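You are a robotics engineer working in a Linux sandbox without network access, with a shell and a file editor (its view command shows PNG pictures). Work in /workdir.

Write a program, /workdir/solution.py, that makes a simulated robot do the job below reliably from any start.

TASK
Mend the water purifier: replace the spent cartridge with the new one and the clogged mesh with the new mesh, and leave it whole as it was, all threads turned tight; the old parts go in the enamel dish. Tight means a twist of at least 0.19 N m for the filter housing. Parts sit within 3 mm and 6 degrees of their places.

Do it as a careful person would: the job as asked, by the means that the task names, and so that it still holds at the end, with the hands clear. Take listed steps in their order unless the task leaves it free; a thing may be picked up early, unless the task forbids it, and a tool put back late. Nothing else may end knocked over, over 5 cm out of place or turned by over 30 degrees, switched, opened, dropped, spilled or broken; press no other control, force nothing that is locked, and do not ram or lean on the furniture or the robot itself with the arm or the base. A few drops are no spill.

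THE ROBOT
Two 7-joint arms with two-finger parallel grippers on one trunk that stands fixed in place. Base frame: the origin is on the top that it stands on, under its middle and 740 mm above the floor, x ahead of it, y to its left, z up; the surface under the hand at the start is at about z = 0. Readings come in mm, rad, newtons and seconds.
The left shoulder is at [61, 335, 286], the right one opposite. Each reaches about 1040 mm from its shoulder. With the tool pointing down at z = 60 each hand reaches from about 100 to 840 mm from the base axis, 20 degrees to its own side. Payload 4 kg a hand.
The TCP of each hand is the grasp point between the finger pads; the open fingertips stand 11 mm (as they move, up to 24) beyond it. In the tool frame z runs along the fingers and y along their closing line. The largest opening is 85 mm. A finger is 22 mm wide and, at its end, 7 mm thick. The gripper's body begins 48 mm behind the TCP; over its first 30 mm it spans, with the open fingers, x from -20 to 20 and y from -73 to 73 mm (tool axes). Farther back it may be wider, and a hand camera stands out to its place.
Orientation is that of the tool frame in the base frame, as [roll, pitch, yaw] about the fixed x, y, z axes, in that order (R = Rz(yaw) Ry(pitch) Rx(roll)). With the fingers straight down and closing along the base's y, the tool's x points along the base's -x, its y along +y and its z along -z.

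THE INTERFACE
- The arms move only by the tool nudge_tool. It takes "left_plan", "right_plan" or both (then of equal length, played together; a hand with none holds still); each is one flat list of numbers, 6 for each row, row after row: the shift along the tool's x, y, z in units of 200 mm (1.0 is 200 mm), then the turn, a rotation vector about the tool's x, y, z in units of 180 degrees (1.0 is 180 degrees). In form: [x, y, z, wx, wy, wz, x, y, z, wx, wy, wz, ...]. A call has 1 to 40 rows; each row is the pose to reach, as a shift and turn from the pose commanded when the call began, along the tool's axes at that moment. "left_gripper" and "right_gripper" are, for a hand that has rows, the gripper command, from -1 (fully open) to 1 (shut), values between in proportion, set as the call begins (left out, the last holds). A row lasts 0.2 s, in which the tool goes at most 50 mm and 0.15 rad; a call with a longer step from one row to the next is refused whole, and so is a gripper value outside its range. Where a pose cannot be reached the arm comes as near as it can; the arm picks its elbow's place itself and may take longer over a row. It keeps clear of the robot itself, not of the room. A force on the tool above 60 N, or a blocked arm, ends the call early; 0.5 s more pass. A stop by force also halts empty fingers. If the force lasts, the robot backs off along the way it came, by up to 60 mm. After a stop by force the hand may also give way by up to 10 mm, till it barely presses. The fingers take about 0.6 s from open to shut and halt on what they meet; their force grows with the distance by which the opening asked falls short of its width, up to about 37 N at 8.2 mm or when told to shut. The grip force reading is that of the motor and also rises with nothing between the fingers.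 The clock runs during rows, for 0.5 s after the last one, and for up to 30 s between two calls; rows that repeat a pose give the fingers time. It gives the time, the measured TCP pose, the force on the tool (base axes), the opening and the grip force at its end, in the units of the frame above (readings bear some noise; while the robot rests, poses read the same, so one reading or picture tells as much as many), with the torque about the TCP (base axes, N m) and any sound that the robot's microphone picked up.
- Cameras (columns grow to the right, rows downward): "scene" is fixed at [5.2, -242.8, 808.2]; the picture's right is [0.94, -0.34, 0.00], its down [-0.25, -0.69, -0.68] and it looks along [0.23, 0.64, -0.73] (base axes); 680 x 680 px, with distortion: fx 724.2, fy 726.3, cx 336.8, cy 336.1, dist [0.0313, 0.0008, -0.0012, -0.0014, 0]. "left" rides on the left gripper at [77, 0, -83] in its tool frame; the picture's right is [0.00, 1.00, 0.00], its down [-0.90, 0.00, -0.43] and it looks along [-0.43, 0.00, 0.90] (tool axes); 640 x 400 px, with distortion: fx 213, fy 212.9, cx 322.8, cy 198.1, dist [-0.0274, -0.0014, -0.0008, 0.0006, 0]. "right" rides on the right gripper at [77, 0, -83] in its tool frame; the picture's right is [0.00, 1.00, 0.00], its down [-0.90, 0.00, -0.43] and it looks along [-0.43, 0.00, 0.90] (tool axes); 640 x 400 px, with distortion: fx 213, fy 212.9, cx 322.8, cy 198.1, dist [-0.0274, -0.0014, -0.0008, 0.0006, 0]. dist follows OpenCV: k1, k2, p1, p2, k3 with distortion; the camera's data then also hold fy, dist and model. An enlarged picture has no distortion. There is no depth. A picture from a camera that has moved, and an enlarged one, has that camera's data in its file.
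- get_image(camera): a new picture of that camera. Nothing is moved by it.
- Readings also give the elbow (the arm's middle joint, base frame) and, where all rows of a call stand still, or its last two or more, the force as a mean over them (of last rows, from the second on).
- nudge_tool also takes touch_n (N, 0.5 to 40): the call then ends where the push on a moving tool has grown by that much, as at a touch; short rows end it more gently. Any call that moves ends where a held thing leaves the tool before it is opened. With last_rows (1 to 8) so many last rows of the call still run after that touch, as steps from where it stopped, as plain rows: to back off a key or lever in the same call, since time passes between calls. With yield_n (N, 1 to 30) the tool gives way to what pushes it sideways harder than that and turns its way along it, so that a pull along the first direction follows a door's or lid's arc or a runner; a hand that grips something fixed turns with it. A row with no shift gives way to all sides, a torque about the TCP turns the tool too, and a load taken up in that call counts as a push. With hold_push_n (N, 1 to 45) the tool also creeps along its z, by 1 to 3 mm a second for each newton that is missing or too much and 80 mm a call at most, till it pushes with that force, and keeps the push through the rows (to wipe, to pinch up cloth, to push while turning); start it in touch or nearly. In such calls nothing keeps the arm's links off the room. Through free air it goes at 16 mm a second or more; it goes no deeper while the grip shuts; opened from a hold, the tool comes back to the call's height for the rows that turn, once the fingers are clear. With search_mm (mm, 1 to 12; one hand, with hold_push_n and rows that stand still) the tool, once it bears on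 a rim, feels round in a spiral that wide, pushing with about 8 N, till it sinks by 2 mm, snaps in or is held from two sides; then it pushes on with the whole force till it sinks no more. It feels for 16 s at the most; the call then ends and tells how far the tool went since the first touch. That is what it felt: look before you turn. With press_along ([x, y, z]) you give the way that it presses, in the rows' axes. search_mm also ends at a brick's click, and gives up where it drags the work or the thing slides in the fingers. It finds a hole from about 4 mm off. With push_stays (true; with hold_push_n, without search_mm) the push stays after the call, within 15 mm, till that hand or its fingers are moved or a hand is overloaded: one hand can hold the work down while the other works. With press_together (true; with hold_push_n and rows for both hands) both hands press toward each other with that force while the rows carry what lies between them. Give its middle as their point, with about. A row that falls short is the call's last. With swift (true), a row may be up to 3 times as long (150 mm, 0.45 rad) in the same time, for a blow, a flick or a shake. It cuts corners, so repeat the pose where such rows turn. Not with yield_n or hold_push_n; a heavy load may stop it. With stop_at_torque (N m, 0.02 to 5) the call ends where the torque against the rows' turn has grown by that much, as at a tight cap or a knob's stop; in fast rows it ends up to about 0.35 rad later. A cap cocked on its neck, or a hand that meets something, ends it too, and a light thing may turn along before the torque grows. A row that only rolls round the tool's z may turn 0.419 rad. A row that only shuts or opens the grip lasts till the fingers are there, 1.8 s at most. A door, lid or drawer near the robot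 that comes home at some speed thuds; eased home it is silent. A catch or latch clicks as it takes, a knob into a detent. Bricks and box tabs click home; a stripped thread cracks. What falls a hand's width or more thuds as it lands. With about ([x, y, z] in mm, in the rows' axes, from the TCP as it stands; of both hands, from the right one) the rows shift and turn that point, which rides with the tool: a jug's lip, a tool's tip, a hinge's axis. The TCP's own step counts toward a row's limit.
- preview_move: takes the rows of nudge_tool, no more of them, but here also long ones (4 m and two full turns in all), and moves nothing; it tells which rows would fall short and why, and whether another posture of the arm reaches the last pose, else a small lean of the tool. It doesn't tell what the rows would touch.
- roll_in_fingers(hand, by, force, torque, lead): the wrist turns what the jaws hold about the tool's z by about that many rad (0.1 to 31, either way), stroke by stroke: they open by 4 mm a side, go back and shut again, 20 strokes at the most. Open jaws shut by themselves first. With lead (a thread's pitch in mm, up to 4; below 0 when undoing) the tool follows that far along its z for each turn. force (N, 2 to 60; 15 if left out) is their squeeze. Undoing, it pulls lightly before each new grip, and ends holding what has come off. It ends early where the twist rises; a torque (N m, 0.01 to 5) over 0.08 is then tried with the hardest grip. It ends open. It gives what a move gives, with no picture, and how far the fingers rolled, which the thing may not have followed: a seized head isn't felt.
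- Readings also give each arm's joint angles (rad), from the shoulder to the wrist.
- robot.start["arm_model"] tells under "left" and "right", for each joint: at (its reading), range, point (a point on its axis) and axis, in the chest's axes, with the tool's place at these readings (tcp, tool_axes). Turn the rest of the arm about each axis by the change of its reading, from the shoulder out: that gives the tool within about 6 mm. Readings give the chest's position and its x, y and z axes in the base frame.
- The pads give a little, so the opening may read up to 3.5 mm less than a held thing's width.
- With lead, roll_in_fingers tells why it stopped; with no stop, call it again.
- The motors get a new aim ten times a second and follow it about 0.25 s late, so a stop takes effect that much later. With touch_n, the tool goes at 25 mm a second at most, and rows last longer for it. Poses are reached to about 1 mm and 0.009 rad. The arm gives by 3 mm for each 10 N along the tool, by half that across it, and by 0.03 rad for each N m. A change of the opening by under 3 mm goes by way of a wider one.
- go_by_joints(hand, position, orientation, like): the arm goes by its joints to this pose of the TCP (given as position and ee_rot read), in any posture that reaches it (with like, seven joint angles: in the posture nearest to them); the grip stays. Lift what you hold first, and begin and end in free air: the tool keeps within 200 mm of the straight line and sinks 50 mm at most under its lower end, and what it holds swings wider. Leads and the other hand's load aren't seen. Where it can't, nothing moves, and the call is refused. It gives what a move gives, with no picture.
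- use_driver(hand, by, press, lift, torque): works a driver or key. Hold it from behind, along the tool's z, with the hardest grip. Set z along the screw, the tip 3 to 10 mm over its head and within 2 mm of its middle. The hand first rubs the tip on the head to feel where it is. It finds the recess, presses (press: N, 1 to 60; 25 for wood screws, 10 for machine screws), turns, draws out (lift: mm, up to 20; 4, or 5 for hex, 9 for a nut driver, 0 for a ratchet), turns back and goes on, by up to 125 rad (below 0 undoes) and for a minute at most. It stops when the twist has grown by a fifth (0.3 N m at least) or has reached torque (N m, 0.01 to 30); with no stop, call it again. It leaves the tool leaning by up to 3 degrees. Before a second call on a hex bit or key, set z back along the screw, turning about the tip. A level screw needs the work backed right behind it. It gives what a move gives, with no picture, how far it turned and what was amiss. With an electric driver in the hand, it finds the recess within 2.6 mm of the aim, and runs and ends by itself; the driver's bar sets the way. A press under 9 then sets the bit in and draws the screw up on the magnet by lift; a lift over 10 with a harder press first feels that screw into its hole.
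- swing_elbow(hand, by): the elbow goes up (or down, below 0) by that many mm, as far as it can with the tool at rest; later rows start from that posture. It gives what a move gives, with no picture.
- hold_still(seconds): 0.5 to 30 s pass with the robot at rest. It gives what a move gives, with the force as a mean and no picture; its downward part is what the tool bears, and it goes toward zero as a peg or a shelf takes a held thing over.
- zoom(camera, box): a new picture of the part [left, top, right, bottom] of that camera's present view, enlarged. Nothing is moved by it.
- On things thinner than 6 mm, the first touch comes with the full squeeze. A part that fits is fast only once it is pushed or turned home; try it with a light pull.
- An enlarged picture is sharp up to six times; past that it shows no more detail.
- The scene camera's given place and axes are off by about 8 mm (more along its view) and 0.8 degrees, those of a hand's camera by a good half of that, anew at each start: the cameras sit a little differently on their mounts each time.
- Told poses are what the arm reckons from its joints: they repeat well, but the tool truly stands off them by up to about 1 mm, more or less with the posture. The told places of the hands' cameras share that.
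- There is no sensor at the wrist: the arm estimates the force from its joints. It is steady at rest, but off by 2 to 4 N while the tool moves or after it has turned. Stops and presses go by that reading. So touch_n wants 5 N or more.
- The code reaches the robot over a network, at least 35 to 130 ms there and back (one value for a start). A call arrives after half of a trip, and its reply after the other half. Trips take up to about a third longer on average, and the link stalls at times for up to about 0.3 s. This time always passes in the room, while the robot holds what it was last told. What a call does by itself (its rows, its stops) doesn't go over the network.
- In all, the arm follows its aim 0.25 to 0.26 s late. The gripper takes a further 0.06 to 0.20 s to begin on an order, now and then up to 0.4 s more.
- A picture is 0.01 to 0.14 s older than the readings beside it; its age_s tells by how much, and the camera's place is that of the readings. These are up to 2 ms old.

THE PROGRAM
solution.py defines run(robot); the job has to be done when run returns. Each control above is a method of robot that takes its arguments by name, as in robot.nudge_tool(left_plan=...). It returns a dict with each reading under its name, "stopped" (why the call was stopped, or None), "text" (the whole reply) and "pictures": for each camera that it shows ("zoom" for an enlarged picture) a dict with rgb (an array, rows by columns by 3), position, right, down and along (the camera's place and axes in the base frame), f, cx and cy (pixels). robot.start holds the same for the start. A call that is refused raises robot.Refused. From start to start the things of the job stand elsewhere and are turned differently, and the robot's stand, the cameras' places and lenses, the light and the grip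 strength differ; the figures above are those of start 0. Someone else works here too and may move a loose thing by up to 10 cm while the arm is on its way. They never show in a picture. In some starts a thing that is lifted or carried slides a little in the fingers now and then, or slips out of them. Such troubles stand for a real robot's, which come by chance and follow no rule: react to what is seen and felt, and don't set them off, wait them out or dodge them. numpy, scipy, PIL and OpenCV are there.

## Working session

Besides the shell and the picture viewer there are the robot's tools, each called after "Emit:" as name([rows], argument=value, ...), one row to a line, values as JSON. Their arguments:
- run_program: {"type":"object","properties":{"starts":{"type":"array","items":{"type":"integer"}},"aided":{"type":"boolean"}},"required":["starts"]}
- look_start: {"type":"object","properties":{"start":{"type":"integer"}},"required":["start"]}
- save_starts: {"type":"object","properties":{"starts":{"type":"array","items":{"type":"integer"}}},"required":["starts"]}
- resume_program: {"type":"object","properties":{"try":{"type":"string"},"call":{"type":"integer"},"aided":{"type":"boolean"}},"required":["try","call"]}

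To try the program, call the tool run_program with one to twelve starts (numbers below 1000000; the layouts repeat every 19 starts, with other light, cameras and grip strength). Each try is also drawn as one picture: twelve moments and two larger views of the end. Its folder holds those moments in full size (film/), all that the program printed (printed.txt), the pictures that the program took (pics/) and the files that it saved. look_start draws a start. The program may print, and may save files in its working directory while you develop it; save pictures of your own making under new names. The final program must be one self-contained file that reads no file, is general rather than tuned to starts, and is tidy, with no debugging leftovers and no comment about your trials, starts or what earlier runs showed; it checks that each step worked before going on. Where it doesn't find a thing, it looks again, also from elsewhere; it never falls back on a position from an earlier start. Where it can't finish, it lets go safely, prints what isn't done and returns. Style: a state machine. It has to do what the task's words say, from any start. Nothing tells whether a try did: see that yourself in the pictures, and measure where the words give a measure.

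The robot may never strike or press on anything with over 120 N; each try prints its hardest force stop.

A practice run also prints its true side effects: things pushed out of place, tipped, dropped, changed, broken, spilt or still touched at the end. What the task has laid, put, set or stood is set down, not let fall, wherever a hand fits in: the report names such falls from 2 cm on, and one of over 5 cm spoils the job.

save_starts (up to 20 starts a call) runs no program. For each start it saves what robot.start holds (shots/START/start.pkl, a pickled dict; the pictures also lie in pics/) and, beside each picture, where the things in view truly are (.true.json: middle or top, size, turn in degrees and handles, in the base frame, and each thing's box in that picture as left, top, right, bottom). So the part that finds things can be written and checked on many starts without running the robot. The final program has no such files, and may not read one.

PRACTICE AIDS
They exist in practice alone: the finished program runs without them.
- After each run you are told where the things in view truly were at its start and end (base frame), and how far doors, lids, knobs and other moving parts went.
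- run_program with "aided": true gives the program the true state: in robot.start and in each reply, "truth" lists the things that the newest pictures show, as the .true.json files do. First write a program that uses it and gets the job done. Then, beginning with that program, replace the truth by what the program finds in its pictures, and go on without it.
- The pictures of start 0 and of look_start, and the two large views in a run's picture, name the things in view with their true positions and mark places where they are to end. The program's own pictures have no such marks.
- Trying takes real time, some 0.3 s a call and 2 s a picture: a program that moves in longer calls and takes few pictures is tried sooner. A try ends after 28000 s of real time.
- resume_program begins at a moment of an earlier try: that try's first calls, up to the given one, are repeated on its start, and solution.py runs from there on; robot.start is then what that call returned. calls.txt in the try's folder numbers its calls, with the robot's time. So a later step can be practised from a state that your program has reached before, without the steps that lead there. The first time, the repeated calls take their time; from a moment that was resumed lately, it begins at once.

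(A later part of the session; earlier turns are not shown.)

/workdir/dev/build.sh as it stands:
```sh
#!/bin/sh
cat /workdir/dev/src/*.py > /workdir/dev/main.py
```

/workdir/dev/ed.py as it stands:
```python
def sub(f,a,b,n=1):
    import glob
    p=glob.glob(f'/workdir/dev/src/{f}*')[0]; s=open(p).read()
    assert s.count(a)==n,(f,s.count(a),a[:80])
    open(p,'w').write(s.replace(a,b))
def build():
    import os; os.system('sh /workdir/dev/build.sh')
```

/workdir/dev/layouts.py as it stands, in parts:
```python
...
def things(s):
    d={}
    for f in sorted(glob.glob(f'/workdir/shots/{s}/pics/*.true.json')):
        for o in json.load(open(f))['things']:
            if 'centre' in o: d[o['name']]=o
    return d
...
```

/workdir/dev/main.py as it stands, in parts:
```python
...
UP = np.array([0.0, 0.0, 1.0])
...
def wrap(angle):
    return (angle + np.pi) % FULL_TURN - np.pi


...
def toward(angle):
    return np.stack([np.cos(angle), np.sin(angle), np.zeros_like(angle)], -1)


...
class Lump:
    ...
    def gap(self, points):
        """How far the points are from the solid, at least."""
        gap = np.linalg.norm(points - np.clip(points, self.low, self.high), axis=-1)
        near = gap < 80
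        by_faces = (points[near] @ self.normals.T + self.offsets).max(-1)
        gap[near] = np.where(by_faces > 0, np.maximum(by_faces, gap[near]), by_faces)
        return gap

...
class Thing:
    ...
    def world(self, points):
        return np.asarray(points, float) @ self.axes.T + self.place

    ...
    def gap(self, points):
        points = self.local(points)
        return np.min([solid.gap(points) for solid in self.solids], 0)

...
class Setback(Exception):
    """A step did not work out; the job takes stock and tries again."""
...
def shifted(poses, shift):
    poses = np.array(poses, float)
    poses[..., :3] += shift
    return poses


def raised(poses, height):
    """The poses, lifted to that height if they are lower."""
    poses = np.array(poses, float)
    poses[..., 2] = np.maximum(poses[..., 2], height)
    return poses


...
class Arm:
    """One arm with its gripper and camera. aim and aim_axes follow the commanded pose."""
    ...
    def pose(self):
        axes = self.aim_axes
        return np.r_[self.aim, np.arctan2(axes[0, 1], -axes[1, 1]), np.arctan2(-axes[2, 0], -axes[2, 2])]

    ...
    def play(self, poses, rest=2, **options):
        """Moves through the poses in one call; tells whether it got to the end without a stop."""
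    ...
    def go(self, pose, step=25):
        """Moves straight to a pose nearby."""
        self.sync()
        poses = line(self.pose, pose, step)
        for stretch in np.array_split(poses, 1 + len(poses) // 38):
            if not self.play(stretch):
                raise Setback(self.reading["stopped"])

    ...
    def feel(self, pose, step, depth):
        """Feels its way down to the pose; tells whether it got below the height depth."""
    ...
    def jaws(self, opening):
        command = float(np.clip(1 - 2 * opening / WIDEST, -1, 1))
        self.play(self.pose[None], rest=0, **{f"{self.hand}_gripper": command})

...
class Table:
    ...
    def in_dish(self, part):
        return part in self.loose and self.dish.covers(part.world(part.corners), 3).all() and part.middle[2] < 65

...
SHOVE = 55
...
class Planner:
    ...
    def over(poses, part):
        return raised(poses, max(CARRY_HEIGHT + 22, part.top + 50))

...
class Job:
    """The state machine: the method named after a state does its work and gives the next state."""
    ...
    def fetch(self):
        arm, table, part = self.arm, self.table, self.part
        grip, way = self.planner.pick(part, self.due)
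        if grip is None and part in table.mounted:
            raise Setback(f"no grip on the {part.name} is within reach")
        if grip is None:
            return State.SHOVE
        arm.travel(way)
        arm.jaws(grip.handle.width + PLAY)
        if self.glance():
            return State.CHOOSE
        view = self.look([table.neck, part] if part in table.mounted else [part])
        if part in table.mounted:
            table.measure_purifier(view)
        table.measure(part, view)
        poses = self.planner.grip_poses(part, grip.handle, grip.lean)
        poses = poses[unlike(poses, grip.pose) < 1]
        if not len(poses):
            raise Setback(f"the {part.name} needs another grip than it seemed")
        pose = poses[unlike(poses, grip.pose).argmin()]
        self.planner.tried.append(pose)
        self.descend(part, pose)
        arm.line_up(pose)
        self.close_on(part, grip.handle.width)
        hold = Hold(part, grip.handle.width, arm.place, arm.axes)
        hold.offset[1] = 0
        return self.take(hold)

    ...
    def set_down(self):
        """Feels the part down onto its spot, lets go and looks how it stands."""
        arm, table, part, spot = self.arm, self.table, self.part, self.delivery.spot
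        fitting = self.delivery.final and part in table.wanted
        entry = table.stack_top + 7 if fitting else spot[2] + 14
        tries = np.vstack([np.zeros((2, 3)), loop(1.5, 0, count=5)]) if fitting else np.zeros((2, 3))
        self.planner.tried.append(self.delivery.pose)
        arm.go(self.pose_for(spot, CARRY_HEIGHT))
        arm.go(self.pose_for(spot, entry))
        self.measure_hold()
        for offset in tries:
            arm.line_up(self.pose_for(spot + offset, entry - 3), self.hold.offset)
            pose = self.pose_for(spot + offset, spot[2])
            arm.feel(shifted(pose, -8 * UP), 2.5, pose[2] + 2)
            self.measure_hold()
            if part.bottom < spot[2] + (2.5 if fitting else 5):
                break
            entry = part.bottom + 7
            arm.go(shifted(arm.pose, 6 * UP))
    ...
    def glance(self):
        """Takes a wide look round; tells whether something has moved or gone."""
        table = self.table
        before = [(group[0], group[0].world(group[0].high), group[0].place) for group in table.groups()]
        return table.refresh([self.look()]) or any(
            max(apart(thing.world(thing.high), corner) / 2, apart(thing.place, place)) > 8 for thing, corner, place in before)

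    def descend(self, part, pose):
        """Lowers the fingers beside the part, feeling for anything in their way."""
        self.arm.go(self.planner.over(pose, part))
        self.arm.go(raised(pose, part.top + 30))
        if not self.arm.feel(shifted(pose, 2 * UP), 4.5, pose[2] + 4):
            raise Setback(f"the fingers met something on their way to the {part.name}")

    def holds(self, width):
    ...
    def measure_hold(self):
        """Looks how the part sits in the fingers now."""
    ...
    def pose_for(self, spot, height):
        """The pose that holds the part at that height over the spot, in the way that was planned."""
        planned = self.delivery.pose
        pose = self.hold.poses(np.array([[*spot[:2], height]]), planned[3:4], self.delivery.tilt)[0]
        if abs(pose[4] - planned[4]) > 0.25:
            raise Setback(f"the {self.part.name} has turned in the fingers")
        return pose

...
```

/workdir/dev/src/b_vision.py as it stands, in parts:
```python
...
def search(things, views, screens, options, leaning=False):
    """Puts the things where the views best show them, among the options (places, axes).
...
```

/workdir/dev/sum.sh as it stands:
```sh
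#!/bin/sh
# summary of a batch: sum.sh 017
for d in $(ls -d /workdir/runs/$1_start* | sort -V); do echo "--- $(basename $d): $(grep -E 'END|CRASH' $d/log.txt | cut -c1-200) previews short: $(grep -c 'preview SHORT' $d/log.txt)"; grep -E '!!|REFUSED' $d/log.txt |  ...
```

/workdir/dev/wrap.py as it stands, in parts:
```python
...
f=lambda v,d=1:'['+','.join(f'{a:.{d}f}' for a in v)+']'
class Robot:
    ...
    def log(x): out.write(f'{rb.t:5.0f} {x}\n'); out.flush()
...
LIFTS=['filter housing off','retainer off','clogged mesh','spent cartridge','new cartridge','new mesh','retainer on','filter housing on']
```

```bash
cat /tmp/o1 /tmp/o2 | sort -V | sed 's/ at \[[^]]*\]//; s/_start/_/' | python3 -c "
import sys,re
n=0
for l in sys.stdin:
    m=re.search(r'([\d.]+)/([\d.]+) err \[([^\]]*)\] tilt (\d+)/(\d+)',l)
    if m:
        e=[float(x) for x in m[3].split()]
        if max(map(abs,e))<5 and min(abs(int(m[4])-int(m[5])),abs(180-int(m[4])-int(m[5])) if 'mesh' in l else 99)<8 and float(m[1])>0.5: n+=1; continue
    print(re.sub(' +',' ',l.strip()))
print(n,'good')"
```

```text
018_104:21 purifier 0.18/0.25 err [ 55.43 -71.57 0. ] tilt 0/0 30s
018_104:22 clogged mesh 0.25/0.46 err tilt 90/None 18s
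018_104:22 filter housing 0.29/0.30 err [ 9.37 -25.72 -70.86] tilt 90/0 17s
018_104:22 purifier 0.34/0.65 err [-5.66 7.64 0. ] tilt 0/0 14s
018_104:22 retainer 0.37/0.15 err tilt 122/None 14s
018_104:22 spent cartridge 0.40/0.19 err tilt 0/None 15s
018_104:23 purifier 0.25/0.22 err [ 459.71 -241.32 0. ] tilt 0/0 20s
018_104:24 purifier 0.21/0.20 err [-295.61 474.23 0. ] tilt 0/0 22s
018_104:29 purifier 0.21/0.26 err [ 39.01 -93.01 0. ] tilt 0/0 24s
018_104:30 purifier 0.31/0.17 err [ 487.5 -285.24 -0. ] tilt 0/0 16s
018_104:31 purifier 0.21/0.21 err [-316.4 439.63 0. ] tilt 0/0 23s
018_104:36 purifier 0.20/0.27 err [ 37.18 -58. 0. ] tilt 0/0 28s
018_104:37 purifier 0.25/0.26 err [ 464.04 -246.08 0. ] tilt 0/0 15s
018_104:38 purifier 0.22/0.21 err [-297.5 470.44 0. ] tilt 0/0 33s
018_106:23 purifier 0.17/0.24 err [-140.66 -60.48 0. ] tilt 0/0 27s
018_106:24 clogged mesh 0.31/0.56 err tilt 94/None 16s
018_106:24 filter housing 0.32/0.36 err [ -42.98 -232.68 -70.86] tilt 90/0 23s
018_106:24 purifier 0.19/0.50 err [-28.63 15.75 0. ] tilt 0/0 13s
018_106:24 retainer 0.28/0.19 err tilt 122/None 16s
018_106:24 spent cartridge 0.32/0.39 err tilt 0/None 19s
018_106:25 purifier 0.78/0.70 err [-7.19 4.37 -0. ] tilt 0/0 40s
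018_106:26 purifier 0.78/0.71 err [-7.09 4.26 -0. ] tilt 0/0 51s
018_106:32 purifier 0.81/0.68 err [-7.36 4.28 0. ] tilt 0/0 16s
018_106:33 purifier 0.79/0.71 err [-7.14 4.27 0. ] tilt 0/0 27s
018_106:34 purifier 0.78/0.71 err [-7.13 4.19 0. ] tilt 0/0 52s
018_106:40 purifier 0.80/0.68 err [-7.35 4.21 -0. ] tilt 0/0 16s
018_106:41 purifier 0.79/0.70 err [-7.12 4.31 0. ] tilt 0/0 37s
018_106:42 purifier 0.78/0.71 err [-7.1 4.24 0. ] tilt 0/0 45s
019_107:167 purifier 0.77/0.75 err [-3.32 8.05 0. ] tilt 0/0 14s
019_110:221 blue tray 0.63/0.87 err [ 5.82 -0.61 -0.5 ] tilt 0/0 2s
019_110:246 blue tray 0.68/0.88 err [ 5.35 -0.62 -0.5 ] tilt 0/0 2s
019_113:194 purifier 0.84/0.70 err [4.14 6.7 0. ] tilt 0/0 27s
59 good
```

```bash
cd /workdir; cat > solution.py <<'EOF'
import sys
sys.path.insert(0, '/workdir/dev')
import wrap
def run(robot):
    wrap.run(robot)
EOF
cp solution.py dev/stub_plain.py; python -m pyflakes dev/main.py 2>&1 | head; du -sh runs; df -h /workdir | tail -1
```

```text
python3.13: No module named pyflakes
4.6G	runs
/dev/vda        252G  6.1G   76G   8% /
```

Emit:
run_program(starts=[114,115,116,117,118,119,120,121,122,124,126,131], aided=true)

```text
start 114: the program ran to its end; ended at 718 s after 438 calls; force stops 0; side effects: none; picture: runs/021_start114/film.png
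truly, at the start (base frame, mm): purifier foot middle [177.0, 160.0, 56.0], turned -89.0 degrees; cartridge middle [349.0, 188.0, 51.0], turned -157.0 degrees; mesh middle [316.0, 118.0, 40.0], turned -151.0 degrees; filter housing middle [175.0, 180.0, 92.0], turned -89.0 degrees; enamel dish top [291.0, 385.0, 4.0], turned -92.0 degrees; water purifier leaflet middle [535.0, 134.0, 133.0], turned -98.0 degrees; blue tray middle [273.0, -86.0, 6.0], turned -92.0 degrees; enamel dish middle [291.0, 385.0, 15.0], turned -92.0 degrees
truly, at the end (base frame, mm): purifier foot middle [174.0, 161.0, 56.0], turned -94.0 degrees; cartridge middle [174.0, 181.0, 81.0], turned -139.0 degrees; mesh middle [174.0, 181.0, 70.0], turned -133.0 degrees; filter housing middle [174.0, 181.0, 92.0], turned -134.0 degrees; spent cartridge middle [293.0, 423.0, 55.0], turned 158.0 degrees; clogged mesh middle [288.0, 345.0, 44.0], turned -179.0 degrees; enamel dish top [291.0, 385.0, 4.0], turned -92.0 degrees; blue tray middle [273.0, -86.0, 6.0], turned -92.0 degrees; water purifier leaflet middle [535.0, 134.0, 133.0], turned -98.0 degrees

start 115: the program ran to its end; ended at 700 s after 449 calls; force stops 0; side effects: none; picture: runs/021_start115/film.png
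truly, at the start (base frame, mm): purifier foot middle [147.0, -101.0, 56.0], turned -81.0 degrees; cartridge middle [201.0, -339.0, 51.0], turned -126.0 degrees; mesh middle [326.0, -196.0, 40.0], turned -87.0 degrees; filter housing middle [143.0, -81.0, 92.0], turned -81.0 degrees; enamel dish top [262.0, 110.0, 4.0], turned -97.0 degrees; water purifier leaflet middle [524.0, -77.0, 133.0], turned -79.0 degrees; blue tray middle [295.0, -305.0, 6.0], turned -90.0 degrees
truly, at the end (base frame, mm): purifier foot middle [148.0, -100.0, 56.0], turned -81.0 degrees; mesh middle [143.0, -79.0, 70.0], turned -8.0 degrees; filter housing middle [143.0, -80.0, 92.0], turned -124.0 degrees; spent cartridge middle [257.0, 73.0, 55.0], turned -103.0 degrees; clogged mesh middle [266.0, 149.0, 44.0], turned -121.0 degrees; enamel dish top [262.0, 110.0, 4.0], turned -97.0 degrees; water purifier leaflet middle [524.0, -77.0, 133.0], turned -79.0 degrees; blue tray middle [295.0, -305.0, 6.0], turned -90.0 degrees; enamel dish middle [262.0, 110.0, 15.0], turned -97.0 degrees

start 116: the program ran to its end; ended at 712 s after 442 calls; force stops 0; side effects: none; picture: runs/021_start116/film.png
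truly, at the start (base frame, mm): purifier foot middle [218.0, 56.0, 56.0], turned -70.0 degrees; cartridge middle [266.0, -173.0, 55.0], turned -95.0 degrees; mesh middle [278.0, -286.0, 40.0], turned 17.0 degrees; filter housing middle [210.0, 75.0, 92.0], turned -70.0 degrees; enamel dish top [269.0, 290.0, 4.0], turned -105.0 degrees; water purifier leaflet middle [527.0, 82.0, 133.0], turned -93.0 degrees; blue tray middle [295.0, -155.0, 6.0], turned -90.0 degrees; enamel dish middle [269.0, 290.0, 15.0], turned -105.0 degrees
truly, at the end (base frame, mm): purifier foot middle [218.0, 58.0, 56.0], turned -71.0 degrees; cartridge middle [210.0, 77.0, 81.0], turned -63.0 degrees; mesh middle [210.0, 77.0, 70.0], turned 73.0 degrees; filter housing middle [210.0, 76.0, 92.0], turned -115.0 degrees; spent cartridge middle [279.0, 328.0, 55.0], turned 156.0 degrees; clogged mesh middle [260.0, 251.0, 44.0], turned -81.0 degrees; enamel dish top [269.0, 290.0, 4.0], turned -105.0 degrees; blue tray middle [295.0, -155.0, 6.0], turned -90.0 degrees; water purifier leaflet middle [527.0, 82.0, 133.0], turned -93.0 degrees

start 117: the program ran to its end; ended at 684 s after 431 calls; force stops 0; side effects: none; picture: runs/021_start117/film.png
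truly, at the start (base frame, mm): purifier foot middle [248.0, 184.0, 56.0], turned -120.0 degrees; cartridge middle [102.0, -180.0, 51.0], turned 10.0 degrees; mesh middle [308.0, 47.0, 40.0], turned 33.0 degrees; filter housing middle [257.0, 202.0, 92.0], turned -120.0 degrees; enamel dish top [460.0, 293.0, 4.0], turned -138.0 degrees; water purifier leaflet middle [462.0, -61.0, 133.0], turned -143.0 degrees; blue tray middle [167.0, -23.0, 6.0], turned -135.0 degrees; enamel dish middle [460.0, 293.0, 15.0], turned -138.0 degrees
truly, at the end (base frame, mm): purifier foot middle [251.0, 186.0, 56.0], turned -119.0 degrees; mesh middle [260.0, 204.0, 70.0], turned 20.0 degrees; filter housing middle [260.0, 204.0, 92.0], turned -167.0 degrees; spent cartridge middle [489.0, 320.0, 55.0], turned 130.0 degrees; clogged mesh middle [430.0, 266.0, 44.0], turned 94.0 degrees; enamel dish top [460.0, 293.0, 4.0], turned -138.0 degrees; water purifier leaflet middle [462.0, -61.0, 133.0], turned -143.0 degrees; blue tray middle [167.0, -23.0, 6.0], turned -135.0 degrees

start 118: the program ran to its end; ended at 703 s after 464 calls; force stops 0; side effects: none; picture: runs/021_start118/film.png
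truly, at the start (base frame, mm): purifier foot middle [206.0, 38.0, 56.0], turned -86.0 degrees; cartridge middle [368.0, 83.0, 51.0], turned -53.0 degrees; mesh middle [286.0, -190.0, 44.0], turned 97.0 degrees; filter housing middle [203.0, 58.0, 92.0], turned -86.0 degrees; enamel dish top [272.0, 255.0, 4.0], turned -76.0 degrees; water purifier leaflet middle [539.0, 42.0, 133.0], turned -83.0 degrees; blue tray middle [260.0, -179.0, 6.0], turned -70.0 degrees; enamel dish middle [272.0, 255.0, 15.0], turned -76.0 degrees
truly, at the end (base frame, mm): purifier foot middle [206.0, 39.0, 56.0], turned -89.0 degrees; cartridge middle [204.0, 59.0, 81.0], turned -44.0 degrees; mesh middle [204.0, 59.0, 70.0], turned 120.0 degrees; filter housing middle [204.0, 59.0, 92.0], turned -132.0 degrees; spent cartridge middle [282.0, 218.0, 55.0], turned -75.0 degrees; clogged mesh middle [262.0, 293.0, 44.0], turned -86.0 degrees; enamel dish top [272.0, 255.0, 4.0], turned -76.0 degrees; blue tray middle [260.0, -179.0, 6.0], turned -70.0 degrees; water purifier leaflet middle [539.0, 42.0, 133.0], turned -83.0 degrees

start 119: the program ran to its end; ended at 694 s after 432 calls; force stops 0; side effects: none; picture: runs/021_start119/film.png
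truly, at the start (base frame, mm): purifier foot middle [157.0, 110.0, 56.0], turned -94.0 degrees; cartridge middle [132.0, -164.0, 51.0], turned 8.0 degrees; mesh middle [283.0, 38.0, 40.0], turned 26.0 degrees; filter housing middle [157.0, 130.0, 92.0], turned -94.0 degrees; enamel dish top [209.0, 345.0, 4.0], turned -88.0 degrees; water purifier leaflet middle [504.0, 113.0, 133.0], turned -93.0 degrees; blue tray middle [221.0, -129.0, 6.0], turned -76.0 degrees; enamel dish middle [209.0, 345.0, 15.0], turned -88.0 degrees
truly, at the end (base frame, mm): purifier foot middle [157.0, 115.0, 56.0], turned -95.0 degrees; cartridge middle [157.0, 135.0, 81.0], turned 17.0 degrees; mesh middle [157.0, 135.0, 70.0], turned 48.0 degrees; filter housing middle [157.0, 135.0, 92.0], turned -149.0 degrees; spent cartridge middle [207.0, 386.0, 55.0], turned -95.0 degrees; clogged mesh middle [211.0, 307.0, 44.0], turned -71.0 degrees; enamel dish top [209.0, 345.0, 4.0], turned -88.0 degrees; blue tray middle [221.0, -129.0, 6.0], turned -76.0 degrees; water purifier leaflet middle [504.0, 113.0, 133.0], turned -93.0 degrees

start 120: the program ran to its end; ended at 679 s after 442 calls; force stops 0; side effects: none; picture: runs/021_start120/film.png
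truly, at the start (base frame, mm): purifier foot middle [189.0, 61.0, 56.0], turned -93.0 degrees; cartridge middle [136.0, -166.0, 51.0], turned 172.0 degrees; mesh middle [140.0, -89.0, 40.0], turned -155.0 degrees; filter housing middle [189.0, 81.0, 92.0], turned -93.0 degrees; enamel dish top [302.0, 271.0, 4.0], turned -76.0 degrees; water purifier leaflet middle [531.0, 43.0, 133.0], turned -88.0 degrees; enamel dish middle [302.0, 271.0, 15.0], turned -76.0 degrees; blue tray middle [320.0, -156.0, 6.0], turned -97.0 degrees
truly, at the end (base frame, mm): purifier foot middle [189.0, 64.0, 56.0], turned -93.0 degrees; filter housing middle [188.0, 84.0, 92.0], turned -140.0 degrees; spent cartridge middle [292.0, 310.0, 55.0], turned 143.0 degrees; clogged mesh middle [312.0, 232.0, 44.0], turned -94.0 degrees; enamel dish top [302.0, 271.0, 4.0], turned -76.0 degrees; blue tray middle [320.0, -156.0, 6.0], turned -97.0 degrees; water purifier leaflet middle [531.0, 43.0, 133.0], turned -88.0 degrees

start 121: the program ran to its end; ended at 716 s after 482 calls; force stops 0; side effects: none; picture: runs/021_start121/film.png
truly, at the start (base frame, mm): purifier foot middle [138.0, 141.0, 56.0], turned -98.0 degrees; cartridge middle [308.0, 79.0, 51.0], turned 160.0 degrees; mesh middle [286.0, 179.0, 40.0], turned -32.0 degrees; filter housing middle [139.0, 161.0, 92.0], turned -98.0 degrees; enamel dish top [271.0, 379.0, 4.0], turned -90.0 degrees; water purifier leaflet middle [543.0, 150.0, 133.0], turned -90.0 degrees; blue tray middle [255.0, -70.0, 6.0], turned -82.0 degrees; enamel dish middle [271.0, 379.0, 15.0], turned -90.0 degrees
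truly, at the end (base frame, mm): purifier foot middle [139.0, 142.0, 56.0], turned -100.0 degrees; cartridge middle [141.0, 162.0, 81.0], turned 180.0 degrees; mesh middle [142.0, 162.0, 70.0], turned -22.0 degrees; filter housing middle [141.0, 162.0, 92.0], turned -145.0 degrees; spent cartridge middle [271.0, 417.0, 55.0], turned 93.0 degrees; clogged mesh middle [271.0, 337.0, 44.0], turned 37.0 degrees; enamel dish top [271.0, 379.0, 4.0], turned -90.0 degrees; blue tray middle [255.0, -70.0, 6.0], turned -82.0 degrees

start 122: the program ran to its end; ended at 678 s after 451 calls; force stops 0; side effects: none; picture: runs/021_start122/film.png
truly, at the start (base frame, mm): purifier foot middle [222.0, 56.0, 56.0], turned -80.0 degrees; cartridge middle [276.0, -168.0, 55.0], turned 52.0 degrees; mesh middle [148.0, -117.0, 40.0], turned -74.0 degrees; filter housing middle [217.0, 76.0, 92.0], turned -80.0 degrees; enamel dish top [286.0, 292.0, 4.0], turned -88.0 degrees; water purifier leaflet middle [515.0, 64.0, 133.0], turned -95.0 degrees; enamel dish middle [286.0, 292.0, 15.0], turned -88.0 degrees; blue tray middle [307.0, -152.0, 6.0], turned -89.0 degrees
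truly, at the end (base frame, mm): purifier foot middle [222.0, 59.0, 56.0], turned -79.0 degrees; cartridge middle [216.0, 78.0, 81.0], turned 86.0 degrees; mesh middle [217.0, 79.0, 70.0], turned -40.0 degrees; filter housing middle [216.0, 79.0, 92.0], turned -122.0 degrees; spent cartridge middle [284.0, 332.0, 55.0], turned 142.0 degrees; clogged mesh middle [287.0, 252.0, 44.0], turned -91.0 degrees; enamel dish top [286.0, 292.0, 4.0], turned -88.0 degrees; blue tray middle [307.0, -152.0, 6.0], turned -89.0 degrees; water purifier leaflet middle [515.0, 64.0, 133.0], turned -95.0 degrees

start 124: the program ran to its end; ended at 690 s after 444 calls; force stops 0; side effects: none; picture: runs/021_start124/film.png
truly, at the start (base frame, mm): purifier foot middle [202.0, 118.0, 56.0], turned -89.0 degrees; cartridge middle [153.0, -277.0, 51.0], turned 119.0 degrees; mesh middle [227.0, -92.0, 44.0], turned 115.0 degrees; filter housing middle [201.0, 138.0, 92.0], turned -89.0 degrees; enamel dish top [281.0, 336.0, 4.0], turned -93.0 degrees; water purifier leaflet middle [503.0, 81.0, 133.0], turned -95.0 degrees; blue tray middle [235.0, -100.0, 6.0], turned -87.0 degrees; enamel dish middle [281.0, 336.0, 15.0], turned -93.0 degrees
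truly, at the end (base frame, mm): purifier foot middle [202.0, 120.0, 56.0], turned -91.0 degrees; filter housing middle [201.0, 140.0, 92.0], turned -111.0 degrees; spent cartridge middle [283.0, 377.0, 55.0], turned -101.0 degrees; clogged mesh middle [278.0, 296.0, 44.0], turned -179.0 degrees; enamel dish top [281.0, 336.0, 4.0], turned -93.0 degrees; blue tray middle [235.0, -100.0, 6.0], turned -87.0 degrees; water purifier leaflet middle [503.0, 81.0, 133.0], turned -95.0 degrees

start 126: the program ran to its end; ended at 722 s after 459 calls; force stops 0; side effects: none; picture: runs/021_start126/film.png
truly, at the start (base frame, mm): purifier foot middle [244.0, 47.0, 56.0], turned -151.0 degrees; cartridge middle [60.0, -129.0, 55.0], turned -128.0 degrees; mesh middle [20.0, -231.0, 40.0], turned 26.0 degrees; filter housing middle [261.0, 58.0, 92.0], turned -151.0 degrees; enamel dish top [390.0, 229.0, 4.0], turned -140.0 degrees; water purifier leaflet middle [422.0, -115.0, 133.0], turned -139.0 degrees; enamel dish middle [390.0, 229.0, 15.0], turned -140.0 degrees
truly, at the end (base frame, mm): purifier foot middle [247.0, 48.0, 56.0], turned -153.0 degrees; filter housing middle [264.0, 59.0, 92.0], turned 171.0 degrees; spent cartridge middle [420.0, 256.0, 55.0], turned -29.0 degrees; clogged mesh middle [360.0, 203.0, 44.0], turned -166.0 degrees; enamel dish top [390.0, 229.0, 4.0], turned -140.0 degrees; water purifier leaflet middle [422.0, -115.0, 133.0], turned -139.0 degrees; blue tray middle [99.0, -106.0, 6.0], turned -135.0 degrees

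start 131: the program ran to its end; ended at 680 s after 433 calls; force stops 0; side effects: none; picture: runs/021_start131/film.png
truly, at the start (base frame, mm): purifier foot middle [210.0, 37.0, 56.0], turned -88.0 degrees; cartridge middle [350.0, 39.0, 51.0], turned 141.0 degrees; mesh middle [325.0, -177.0, 44.0], turned -156.0 degrees; filter housing middle [208.0, 57.0, 92.0], turned -88.0 degrees; enamel dish top [297.0, 297.0, 4.0], turned -79.0 degrees; water purifier leaflet middle [532.0, 18.0, 133.0], turned -99.0 degrees; enamel dish middle [297.0, 297.0, 15.0], turned -79.0 degrees; blue tray middle [310.0, -195.0, 6.0], turned -92.0 degrees
truly, at the end (base frame, mm): purifier foot middle [211.0, 39.0, 56.0], turned -90.0 degrees; cartridge middle [209.0, 59.0, 81.0], turned 150.0 degrees; mesh middle [209.0, 59.0, 70.0], turned -123.0 degrees; filter housing middle [209.0, 59.0, 92.0], turned -135.0 degrees; spent cartridge middle [289.0, 336.0, 55.0], turned 137.0 degrees; clogged mesh middle [305.0, 256.0, 44.0], turned -88.0 degrees; enamel dish top [297.0, 297.0, 4.0], turned -79.0 degrees; blue tray middle [310.0, -195.0, 6.0], turned -92.0 degrees; water purifier leaflet middle [532.0, 18.0, 133.0], turned -99.0 degrees
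```

```bash
cd /workdir; sh dev/sum.sh 021; for d in runs/021_*; do echo "$d $(grep -h twist $d/printed.txt | head -2) $(awk '/== TIGHTEN/{f=1} f&&/gripper:1.0/{print $(NF-2); exit}' $d/log.txt) $(awk '/== TIGHTEN/{f=1} f&&/gripper:-0.81/&&p!=""{match($0,/Tz[-0-9.]+/); printf "%.2f ", p-substr($0,RSTART+2,RLENGTH-2)} f{p=""; if(/plan:[56]}/&&match($0,/Tz[-0-9.]+/)) p=substr($0,RSTART+2,RLENGTH-2)}' $d/log.txt) | $(awk '/== UNSCREW/{f=1} /== CARRY/{f=0} f&&/gripper:-0.81/&&p!=""{match($0,/Tz[-0-9.]+/); printf "%.2f ", p-substr($0,RSTART+2,RLENGTH-2)} f{p=""; if(/plan:[89]}/&&match($0,/Tz[-0-9.]+/)) p=substr($0,RSTART+2,RLENGTH-2)}' $d/log.txt)"; done
```

```text
--- 021_start114:   718 END [] previews short: 0
--- 021_start115:   700 END [] previews short: 0
--- 021_start116:   712 END [] previews short: 0
--- 021_start117:   684 END [] previews short: 0
--- 021_start118:   702 END [] previews short: 0
  378 !! SETBACK the fingers met something on their way to the new mesh
--- 021_start119:   694 END [] previews short: 0
--- 021_start120:   679 END [] previews short: 0
--- 021_start121:   716 END [] previews short: 0
--- 021_start122:   678 END [] previews short: 0
--- 021_start124:   690 END [] previews short: 0
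--- 021_start126:   722 END [] previews short: 0
--- 021_start131:   680 END [] previews short: 0
runs/021_start114 The housing took a twist of 0.63 N m. g41 0.03 -0.10 0.09 0.18 0.33 0.28 0.63  | -0.20 -0.05 
runs/021_start115 The housing took a twist of 0.34 N m. g22 0.07 0.01 0.12 0.20 0.34 0.34 0.24 0.25  | -0.22 -0.07 
runs/021_start116 The housing took a twist of 0.69 N m. g32 0.04 0.07 0.15 0.24 0.29 0.69  | -0.20 0.02 
runs/021_start117 The housing took a twist of 0.49 N m. g36 0.08 0.04 0.18 0.27 0.35 0.49  | -0.27 -0.07 
runs/021_start118 The housing took a twist of 0.83 N m. g42 0.06 0.19 0.12 0.31 0.38 0.83  | -0.12 0.04 
runs/021_start119 The housing took a twist of 0.59 N m. g24 -0.05 -0.12 0.11 0.30 0.33 0.59  | -0.16 0.02 
runs/021_start120 The housing took a twist of 0.42 N m. g33 0.03 0.07 0.12 0.22 0.29 0.42 0.31  | -0.22 -0.09 
runs/021_start121 The housing took a twist of 0.58 N m. g44 0.01 -0.05 0.19 0.23 0.32 0.58  | -0.18 -0.03 
runs/021_start122 The housing took a twist of 0.56 N m. g24 0.09 0.00 0.09 0.24 0.34 0.56  | -0.27 -0.02 
runs/021_start124 The housing took a twist of 0.40 N m. g24 0.00 0.04 0.15 0.13 0.38 0.25 0.40  | -0.19 -0.16 -0.03 
runs/021_start126 The housing took a twist of 0.34 N m. g28 0.06 0.14 0.11 0.30 0.34 0.27 0.32  | -0.26 -0.09 
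runs/021_start131 The housing took a twist of 0.57 N m. g40 0.00 0.07 0.18 0.27 0.30 0.57  | -0.35 -0.04 
```

View /workdir/runs/021_start114/film.png

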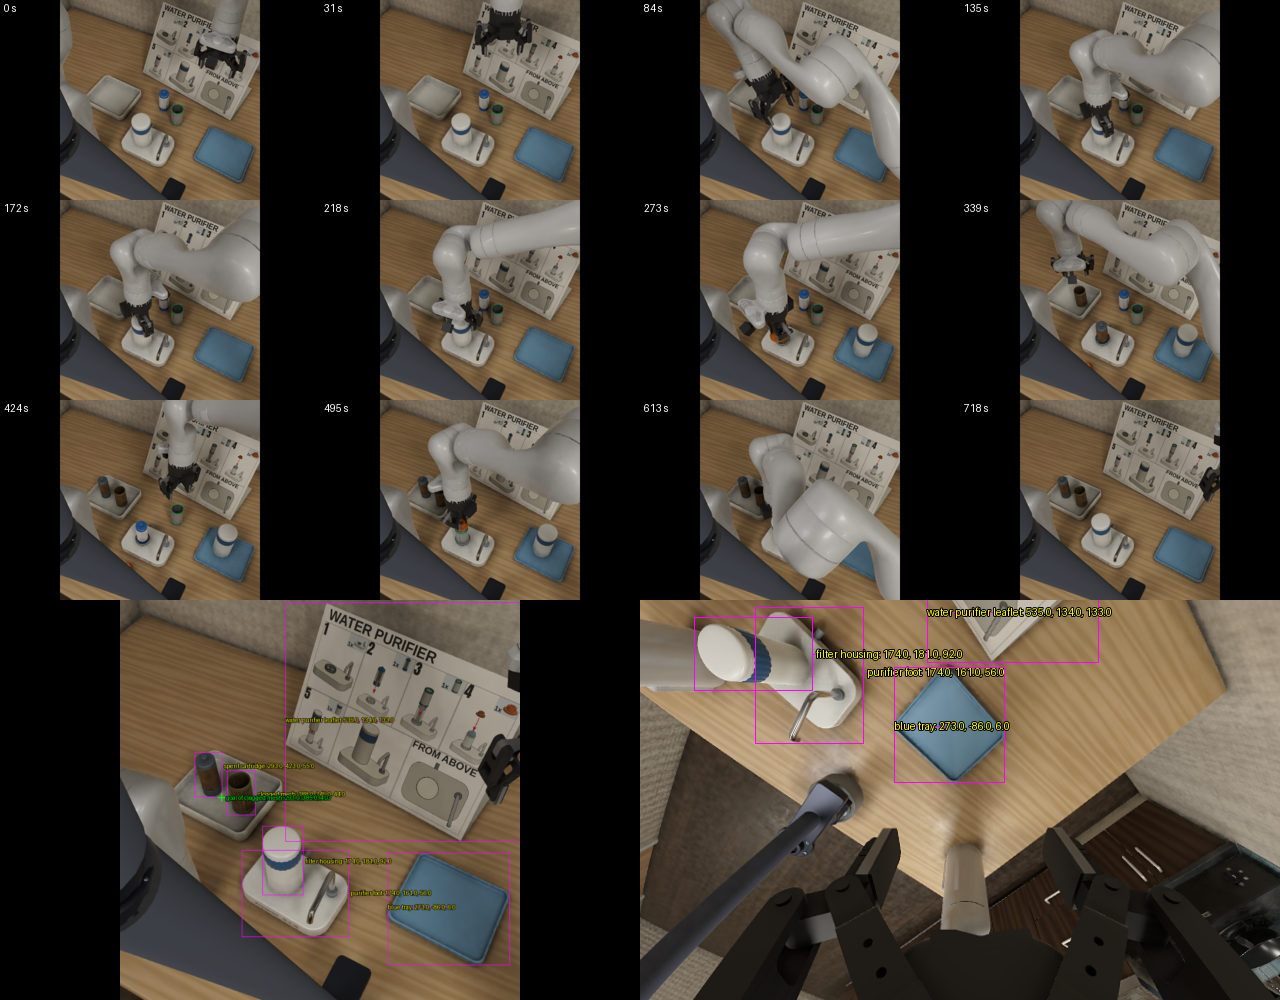

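```bash
cd /workdir; grep -B16 -A22 'SETBACK' runs/021_start118/log.txt | cut -c1-200; cat runs/021_start118/printed.txt | head
```

```text
  364 s81 measure_hold v056 q0.72 d[-0.7,-0.1,0.2] new cartridge [202.4,56.4,29.4] ax[0.009,0.008,1.000] err[-1.2,-2.2,-1.1] tilt0
  365   #238 nudge {plan:1,gripper:-0.29} [202.9,56.9,112.1] h1.180 l-0.007 F[0.8,0.3,-0.3] Tz0.06 w55.8 g0 q3 -0.08 
  367   #239 nudge {plan:5} [202.6,56.5,180.4] h1.180 l-0.010 F[-2.4,-2.2,1.1] Tz0.18 w55.8 g0 q3 -0.09 
  367 s82 measure v057 q0.75 d[0.2,0.5,0.0] new cartridge [203.1,57.4,29.4] ax[0.000,0.000,1.000] err[-0.9,-1.6,-1.1] tilt0
  367 == FETCH new mesh (after call 240, real 701s cpu 74s 312MB)
  367 PLAN grip h71 dinf lean0.25 cost0.1 [286.09,-190.04,75.00,0.59,0.25]
  369   #242 nudge {plan:8} [285.6,-190.0,179.9] h0.591 l0.250 F[-0.2,-2.2,-1.0] Tz0.09 w55.8 g0 q3 0.13 
  370   #243 nudge {plan:1,gripper:-0.44} [285.6,-189.7,179.8] h0.592 l0.250 F[-0.1,-1.9,-0.8] Tz0.0 w61.6 g0 q3 0.13 
  370 s83 refresh v058 q0.63 d[-1.7,1.2,0.0] blue tray [262.3,-174.2,0.0] yaw110.5 err[2.3,4.8,-0.5] tilt0 yaw-70
  370 s84 refresh v058 q0.51 d[-0.5,-0.7,0.0] new mesh [285.6,-190.8,4.0] ax[0.000,0.000,1.000] err[-0.4,-0.8,0.0] tilt0
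  370 s85 measure v059 q0.69 d[0.0,-0.6,-0.8] new mesh [285.6,-191.3,3.2] ax[0.000,0.000,1.000] err[-0.4,-1.3,-0.8] tilt0
  372   #246 nudge {plan:3} [286.1,-191.3,179.8] h0.586 l0.248 F[0.0,-2.1,-0.3] Tz0.07 w61.6 g0 q3 0.13 
  374   #247 nudge {plan:5} [285.6,-191.5,112.6] h0.585 l0.250 F[-0.1,-1.5,0.3] Tz0.3 w61.6 g0 q3 0.16 
  375   #248 nudge {plan:11,touch_n:7} [286.2,-191.6,104.3] h0.585 l0.248 F[0.2,-1.4,0.8] Tz-0.2 w61.6 g0 q3 0.16 {'stopped': "stopped in row 5 (right hand): touch"}
  376   #249 nudge {plan:9,touch_n:7} [286.0,-190.6,103.1] h0.585 l0.244 F[-0.3,-0.4,2.6] Tz-0.04 w61.6 g0 q3 0.15 {'stopped': "stopped in row 3 (right hand): touch"}
  378   #250 nudge {plan:8,touch_n:7} [286.3,-190.6,102.8] h0.594 l0.251 F[2.4,0.2,1.4] Tz-0.1 w61.6 g0 q3 0.15 {'stopped': "stopped in row 3 (right hand): touch"}
  378 !! SETBACK the fingers met something on their way to the new mesh
  378 == RECOVER new mesh (after call 250, real 712s cpu 74s 312MB)
  379   #251 hold_ {seconds:1} [286.1,-190.7,102.7] h0.594 l0.251 F[2.1,0.1,1.5] Tz-0.11 w61.6 g0 q3 0.15 
  380   #252 nudge {plan:1,gripper:-0.73} [285.8,-191.4,102.4] h0.593 l0.251 F[1.6,0.4,1.8] Tz-0.03 w74.1 g1 q3 0.15 
  382   #253 nudge {plan:7} [286.3,-190.5,207.8] h0.595 l0.252 F[1.3,0.7,-0.6] Tz-0.19 w73.7 g0 q3 0.15 
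  382 == FETCH new mesh (after call 253, real 717s cpu 74s 312MB)
  382 PLAN grip h71 dinf lean0.25 cost0.1 [285.64,-191.32,74.24,6.09,0.25]
  385   #255 nudge {plan:8} [285.4,-191.5,180.4] h-0.199 l0.253 F[1.0,0.2,0.5] Tz0.05 w73.7 g0 q3 0.28 
  386   #256 nudge {plan:1,gripper:-0.44} [285.4,-191.5,180.4] h-0.199 l0.253 F[0.8,0.4,-0.1] Tz0.08 w61.6 g0 q3 0.28 
  386 s86 refresh v060 q0.71 d[0.2,1.1,0.0] purifier [202.9,58.5,0.0] yaw-86.4 err[0.6,-0.3,-0.0] tilt0 yaw-86 | new cartridge err[-1.1,-0.5,-0.5] tilt0
  386 s87 refresh v060 q0.54 d[0.5,-0.0,0.0] blue tray [262.7,-174.2,0.0] yaw110.4 err[2.7,4.8,-0.5] tilt0 yaw-70
  386 s88 refresh v060 q0.13 d[-4.0,3.2,0.0] new mesh [281.7,-188.1,3.2] ax[0.000,0.000,1.000] err[30.7,-38.1,-0.8] tilt0
  386 s89 refresh v060 q0.73 d[1.6,-1.8,0.0] retainer [381.7,-87.1,0.2] ax[0.000,0.000,1.000] err[-0.3,-1.1,0.2] tilt0
  386 == SURVEY new mesh (after call 257, real 723s cpu 75s 312MB)
  391   #259 nudge {plan:18} [234.7,-213.7,269.4] h1.885 l0.003 F[0.3,0.5,-1.2] Tz-0.07 w61.6 g0 q3 0.18 
  393   #262 nudge {plan:8} [219.1,-90.4,270.6] h0.981 l0.002 F[1.4,1.1,-0.1] Tz-0.07 w61.6 g0 q3 -0.11 
  395   #265 nudge {plan:8} [346.3,-295.9,268.6] h0.124 l-0.004 F[0.5,0.1,-0.6] Tz-0.06 w61.6 g0 q3 0.30 
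  398   #268 nudge {plan:8} [388.2,-127.8,270.1] h-0.749 l-0.000 F[0.7,1.2,-0.8] Tz-0.04 w61.6 g0 q3 0.24 
  398 s90 SEARCH 4 views to v064 q[0.55,0.38] 10s new mesh [251.1,-150.1,4.0] ax[0.000,0.000,1.000] err[0.1,-0.1,0.0] tilt0
  398 s91 refresh v064 q0.72 d[0.1,-0.6,-0.0] purifier [203.0,57.9,0.0] yaw-86.4 err[0.8,-0.9,-0.0] tilt0 yaw-86 | new cartridge err[-1.0,-1.1,-0.5] tilt0
  398 s92 refresh v064 q0.60 d[0.9,-2.2,0.0] blue tray [263.6,-176.4,0.0] yaw110.1 err[3.6,2.6,-0.5] tilt0 yaw-70
  398 s93 refresh v064 q0.56 d[-0.1,-0.3,0.0] new mesh [251.0,-150.4,4.0] ax[0.000,0.000,1.000] err[-0.0,-0.4,0.0] tilt0
  398 s94 refresh v064 q0.72 d[-0.1,0.7,0.0] retainer [381.5,-86.4,0.2] ax[0.000,0.000,1.000] err[-0.5,-0.4,0.2] tilt0
FETCH: the fingers met something on their way to the new mesh
The housing took a twist of 0.83 N m.
The purifier is mended.
                                                                                                                                                                                                                                                                                                                                                                                                                                                                                                                                                                                                                                                                                                                                                                                                                                                                                                                                                                                                                                                                                                                                                                                                                                                                                                                                                                                                                                                                                                                                                                                                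                                                                                                                                                                                                                                                                                                                                                                                                                                                                                                                                                                                                                                                                                                                                                                                                                                                                                                                                                                                                                                                                                                                                                                                                                                                                                                                                                                                                                                                                                                                        
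```

```bash
cd /workdir/dev
cp -r src src_021; cat > /tmp/m.py <<'EOF'
from ed import *
sub('e_','''        arm.go(self.pose_for(spot, entry))
        self.measure_hold()
''','''        self.lower(self.pose_for(spot, entry))
        self.measure_hold()
        self.check_unmoved()
''')
sub('e_','''    def descend(self, part, pose):
        """Lowers the fingers beside the part, feeling for anything in their way."""
        self.arm.go(self.planner.over(pose, part))
        self.arm.go(raised(pose, part.top + 30))
        if not self.arm.feel(shifted(pose, 2 * UP), 4.5, pose[2] + 4):
            raise Setback(f"the fingers met something on their way to the {part.name}")
''','''    def check_unmoved(self):
        if self.glance():
            raise Setback("things have been moved")

    def lower(self, pose):
        if not self.arm.feel(pose, 4.5, pose[2] + 2):
            raise Setback("something is in the way down")

    def descend(self, part, pose):
        """Lowers the fingers beside the part, with a last look before they get there."""
        self.arm.go(self.planner.over(pose, part))
        self.lower(raised(pose, part.top + 30))
        self.check_unmoved()
        self.lower(shifted(pose, 2 * UP))
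''')
sub('e_','''        if self.glance():
            raise Setback("things have been moved")
        table.measure_purifier''','''        self.check_unmoved()
        table.measure_purifier''')
build()
EOF
python - < /tmp/m.py; cat >> wrap.py <<'EOF'

def faults(seed,drops=2,shifts=2):
    """random mid-carry drops and shifts of the belief (as if things had been moved after the last look)"""
    def hook(job,rb,log):
        rng=np.random.default_rng(seed); t=job.table
        key=lambda:job.part.name+('' if job.part not in (t.housing,t.retainer) else ' on' if job.due else ' off')
        D=set(rng.choice(LIFTS,drops,replace=False))
        S=set(rng.choice(['fetch new cartridge','fetch new mesh','fetch retainer on','fetch filter housing on','fetch spent cartridge','put clogged mesh','put spent cartridge','put new cartridge','put new mesh','put retainer on','put filter housing on','reach'],shifts,replace=False))
        log(f'!! FAULTS {sorted(map(str,D))} {sorted(map(str,S))}')
        def shift(things):
            for _ in range(200):
                d=M.toward(rng.uniform(0,6.28))*rng.uniform(15,100)
                pts=np.vstack([x.world(l.corners) for x in things for l in x.solids])+d+[0,0,3]
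                if t.gap(pts,things).min()>25 : break
            else: d=d/np.linalg.norm(d)*15
            for x in things: x.place=x.place+d
            log(f'!! SHIFT {things[0].name} {f(d)}'); return d
        travel=M.Arm.travel
        def travel2(a,way):
            if job.hold and sys._getframe(1).f_code.co_name=='carry' and key() in D:
                D.discard(key()); k=int(rng.integers(1,max(2,len(way)-1))); travel(a,way[:k]); a.play(way[k:k+3] if k<len(way) else way[-1:],rest=0,**{a.hand+'_gripper':-1.0}); log(f'!! DROP {key()} at {f(way[k-1][:3])}'); a.jaws(0)
                raise M.Setback('the held thing left the tool')
            travel(a,way)
        M.Arm.travel=travel2
        descend=M.Job.descend
        def descend2(self,part,pose):
            by=sys._getframe(1).f_code.co_name; k='reach' if by=='reach_housing' else by+' '+key()
            if k in S:
                S.discard(k); pose[:3]+=shift(t.purifier if part in t.mounted else [part])
            descend(self,part,pose)
        M.Job.descend=descend2
        put=M.Job.set_down
        def put2(self):
            if 'put '+key() in S and self.delivery.final:
                S.discard('put '+key()); d=shift(t.purifier if self.part in t.wanted else [t.dish]+[p for p in t.worn if t.in_dish(p)])
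                self.delivery=self.delivery._replace(spot=self.delivery.spot+d)
            return put(self)
        M.Job.set_down=put2
    return hook
EOF
cat > ../solution.py <<'EOF'
import sys, os
sys.path.insert(0, '/workdir/dev')
import wrap
def run(robot):
    wrap.M.MOST_SETBACKS = 14
    wrap.M.MOST_SECONDS = 2200
    wrap.run(robot, hook=wrap.faults(int(os.getcwd().split('start')[1])))
EOF
cp ../solution.py stub_faults.py; cat > faults.sh <<'EOF'
#!/bin/sh
# faults.sh NNN [start] : faults, setbacks and searches of a batch
for d in $(ls -d /workdir/runs/$1_start${2:-*} | sort -V); do echo "--- $(basename $d) $(grep -E ' END |CRASH' $d/log.txt | cut -c1-160)"; awk '/== UNSCREW/{f=1} /CRASH/{c=1} c||/GIVE_UP|REFUSED|== SHOVE|== CHANGE/{print;next} f&&/!!|SEARCH/&&!/SETBACK the held/' $d/log.txt | sed -E 's/SEARCH //; s/ views to//; s/ ax\[[^]]*\]//; s/!! //; s/SETBACK/SB/; s/^ +//; s/(\[|,)(-?[0-9][0-9]+)\.[0-9]/\1\2/g' | cut -c1-${4:-110} | head -${3:-22}; done
EOF
```

```text
(no output)
```

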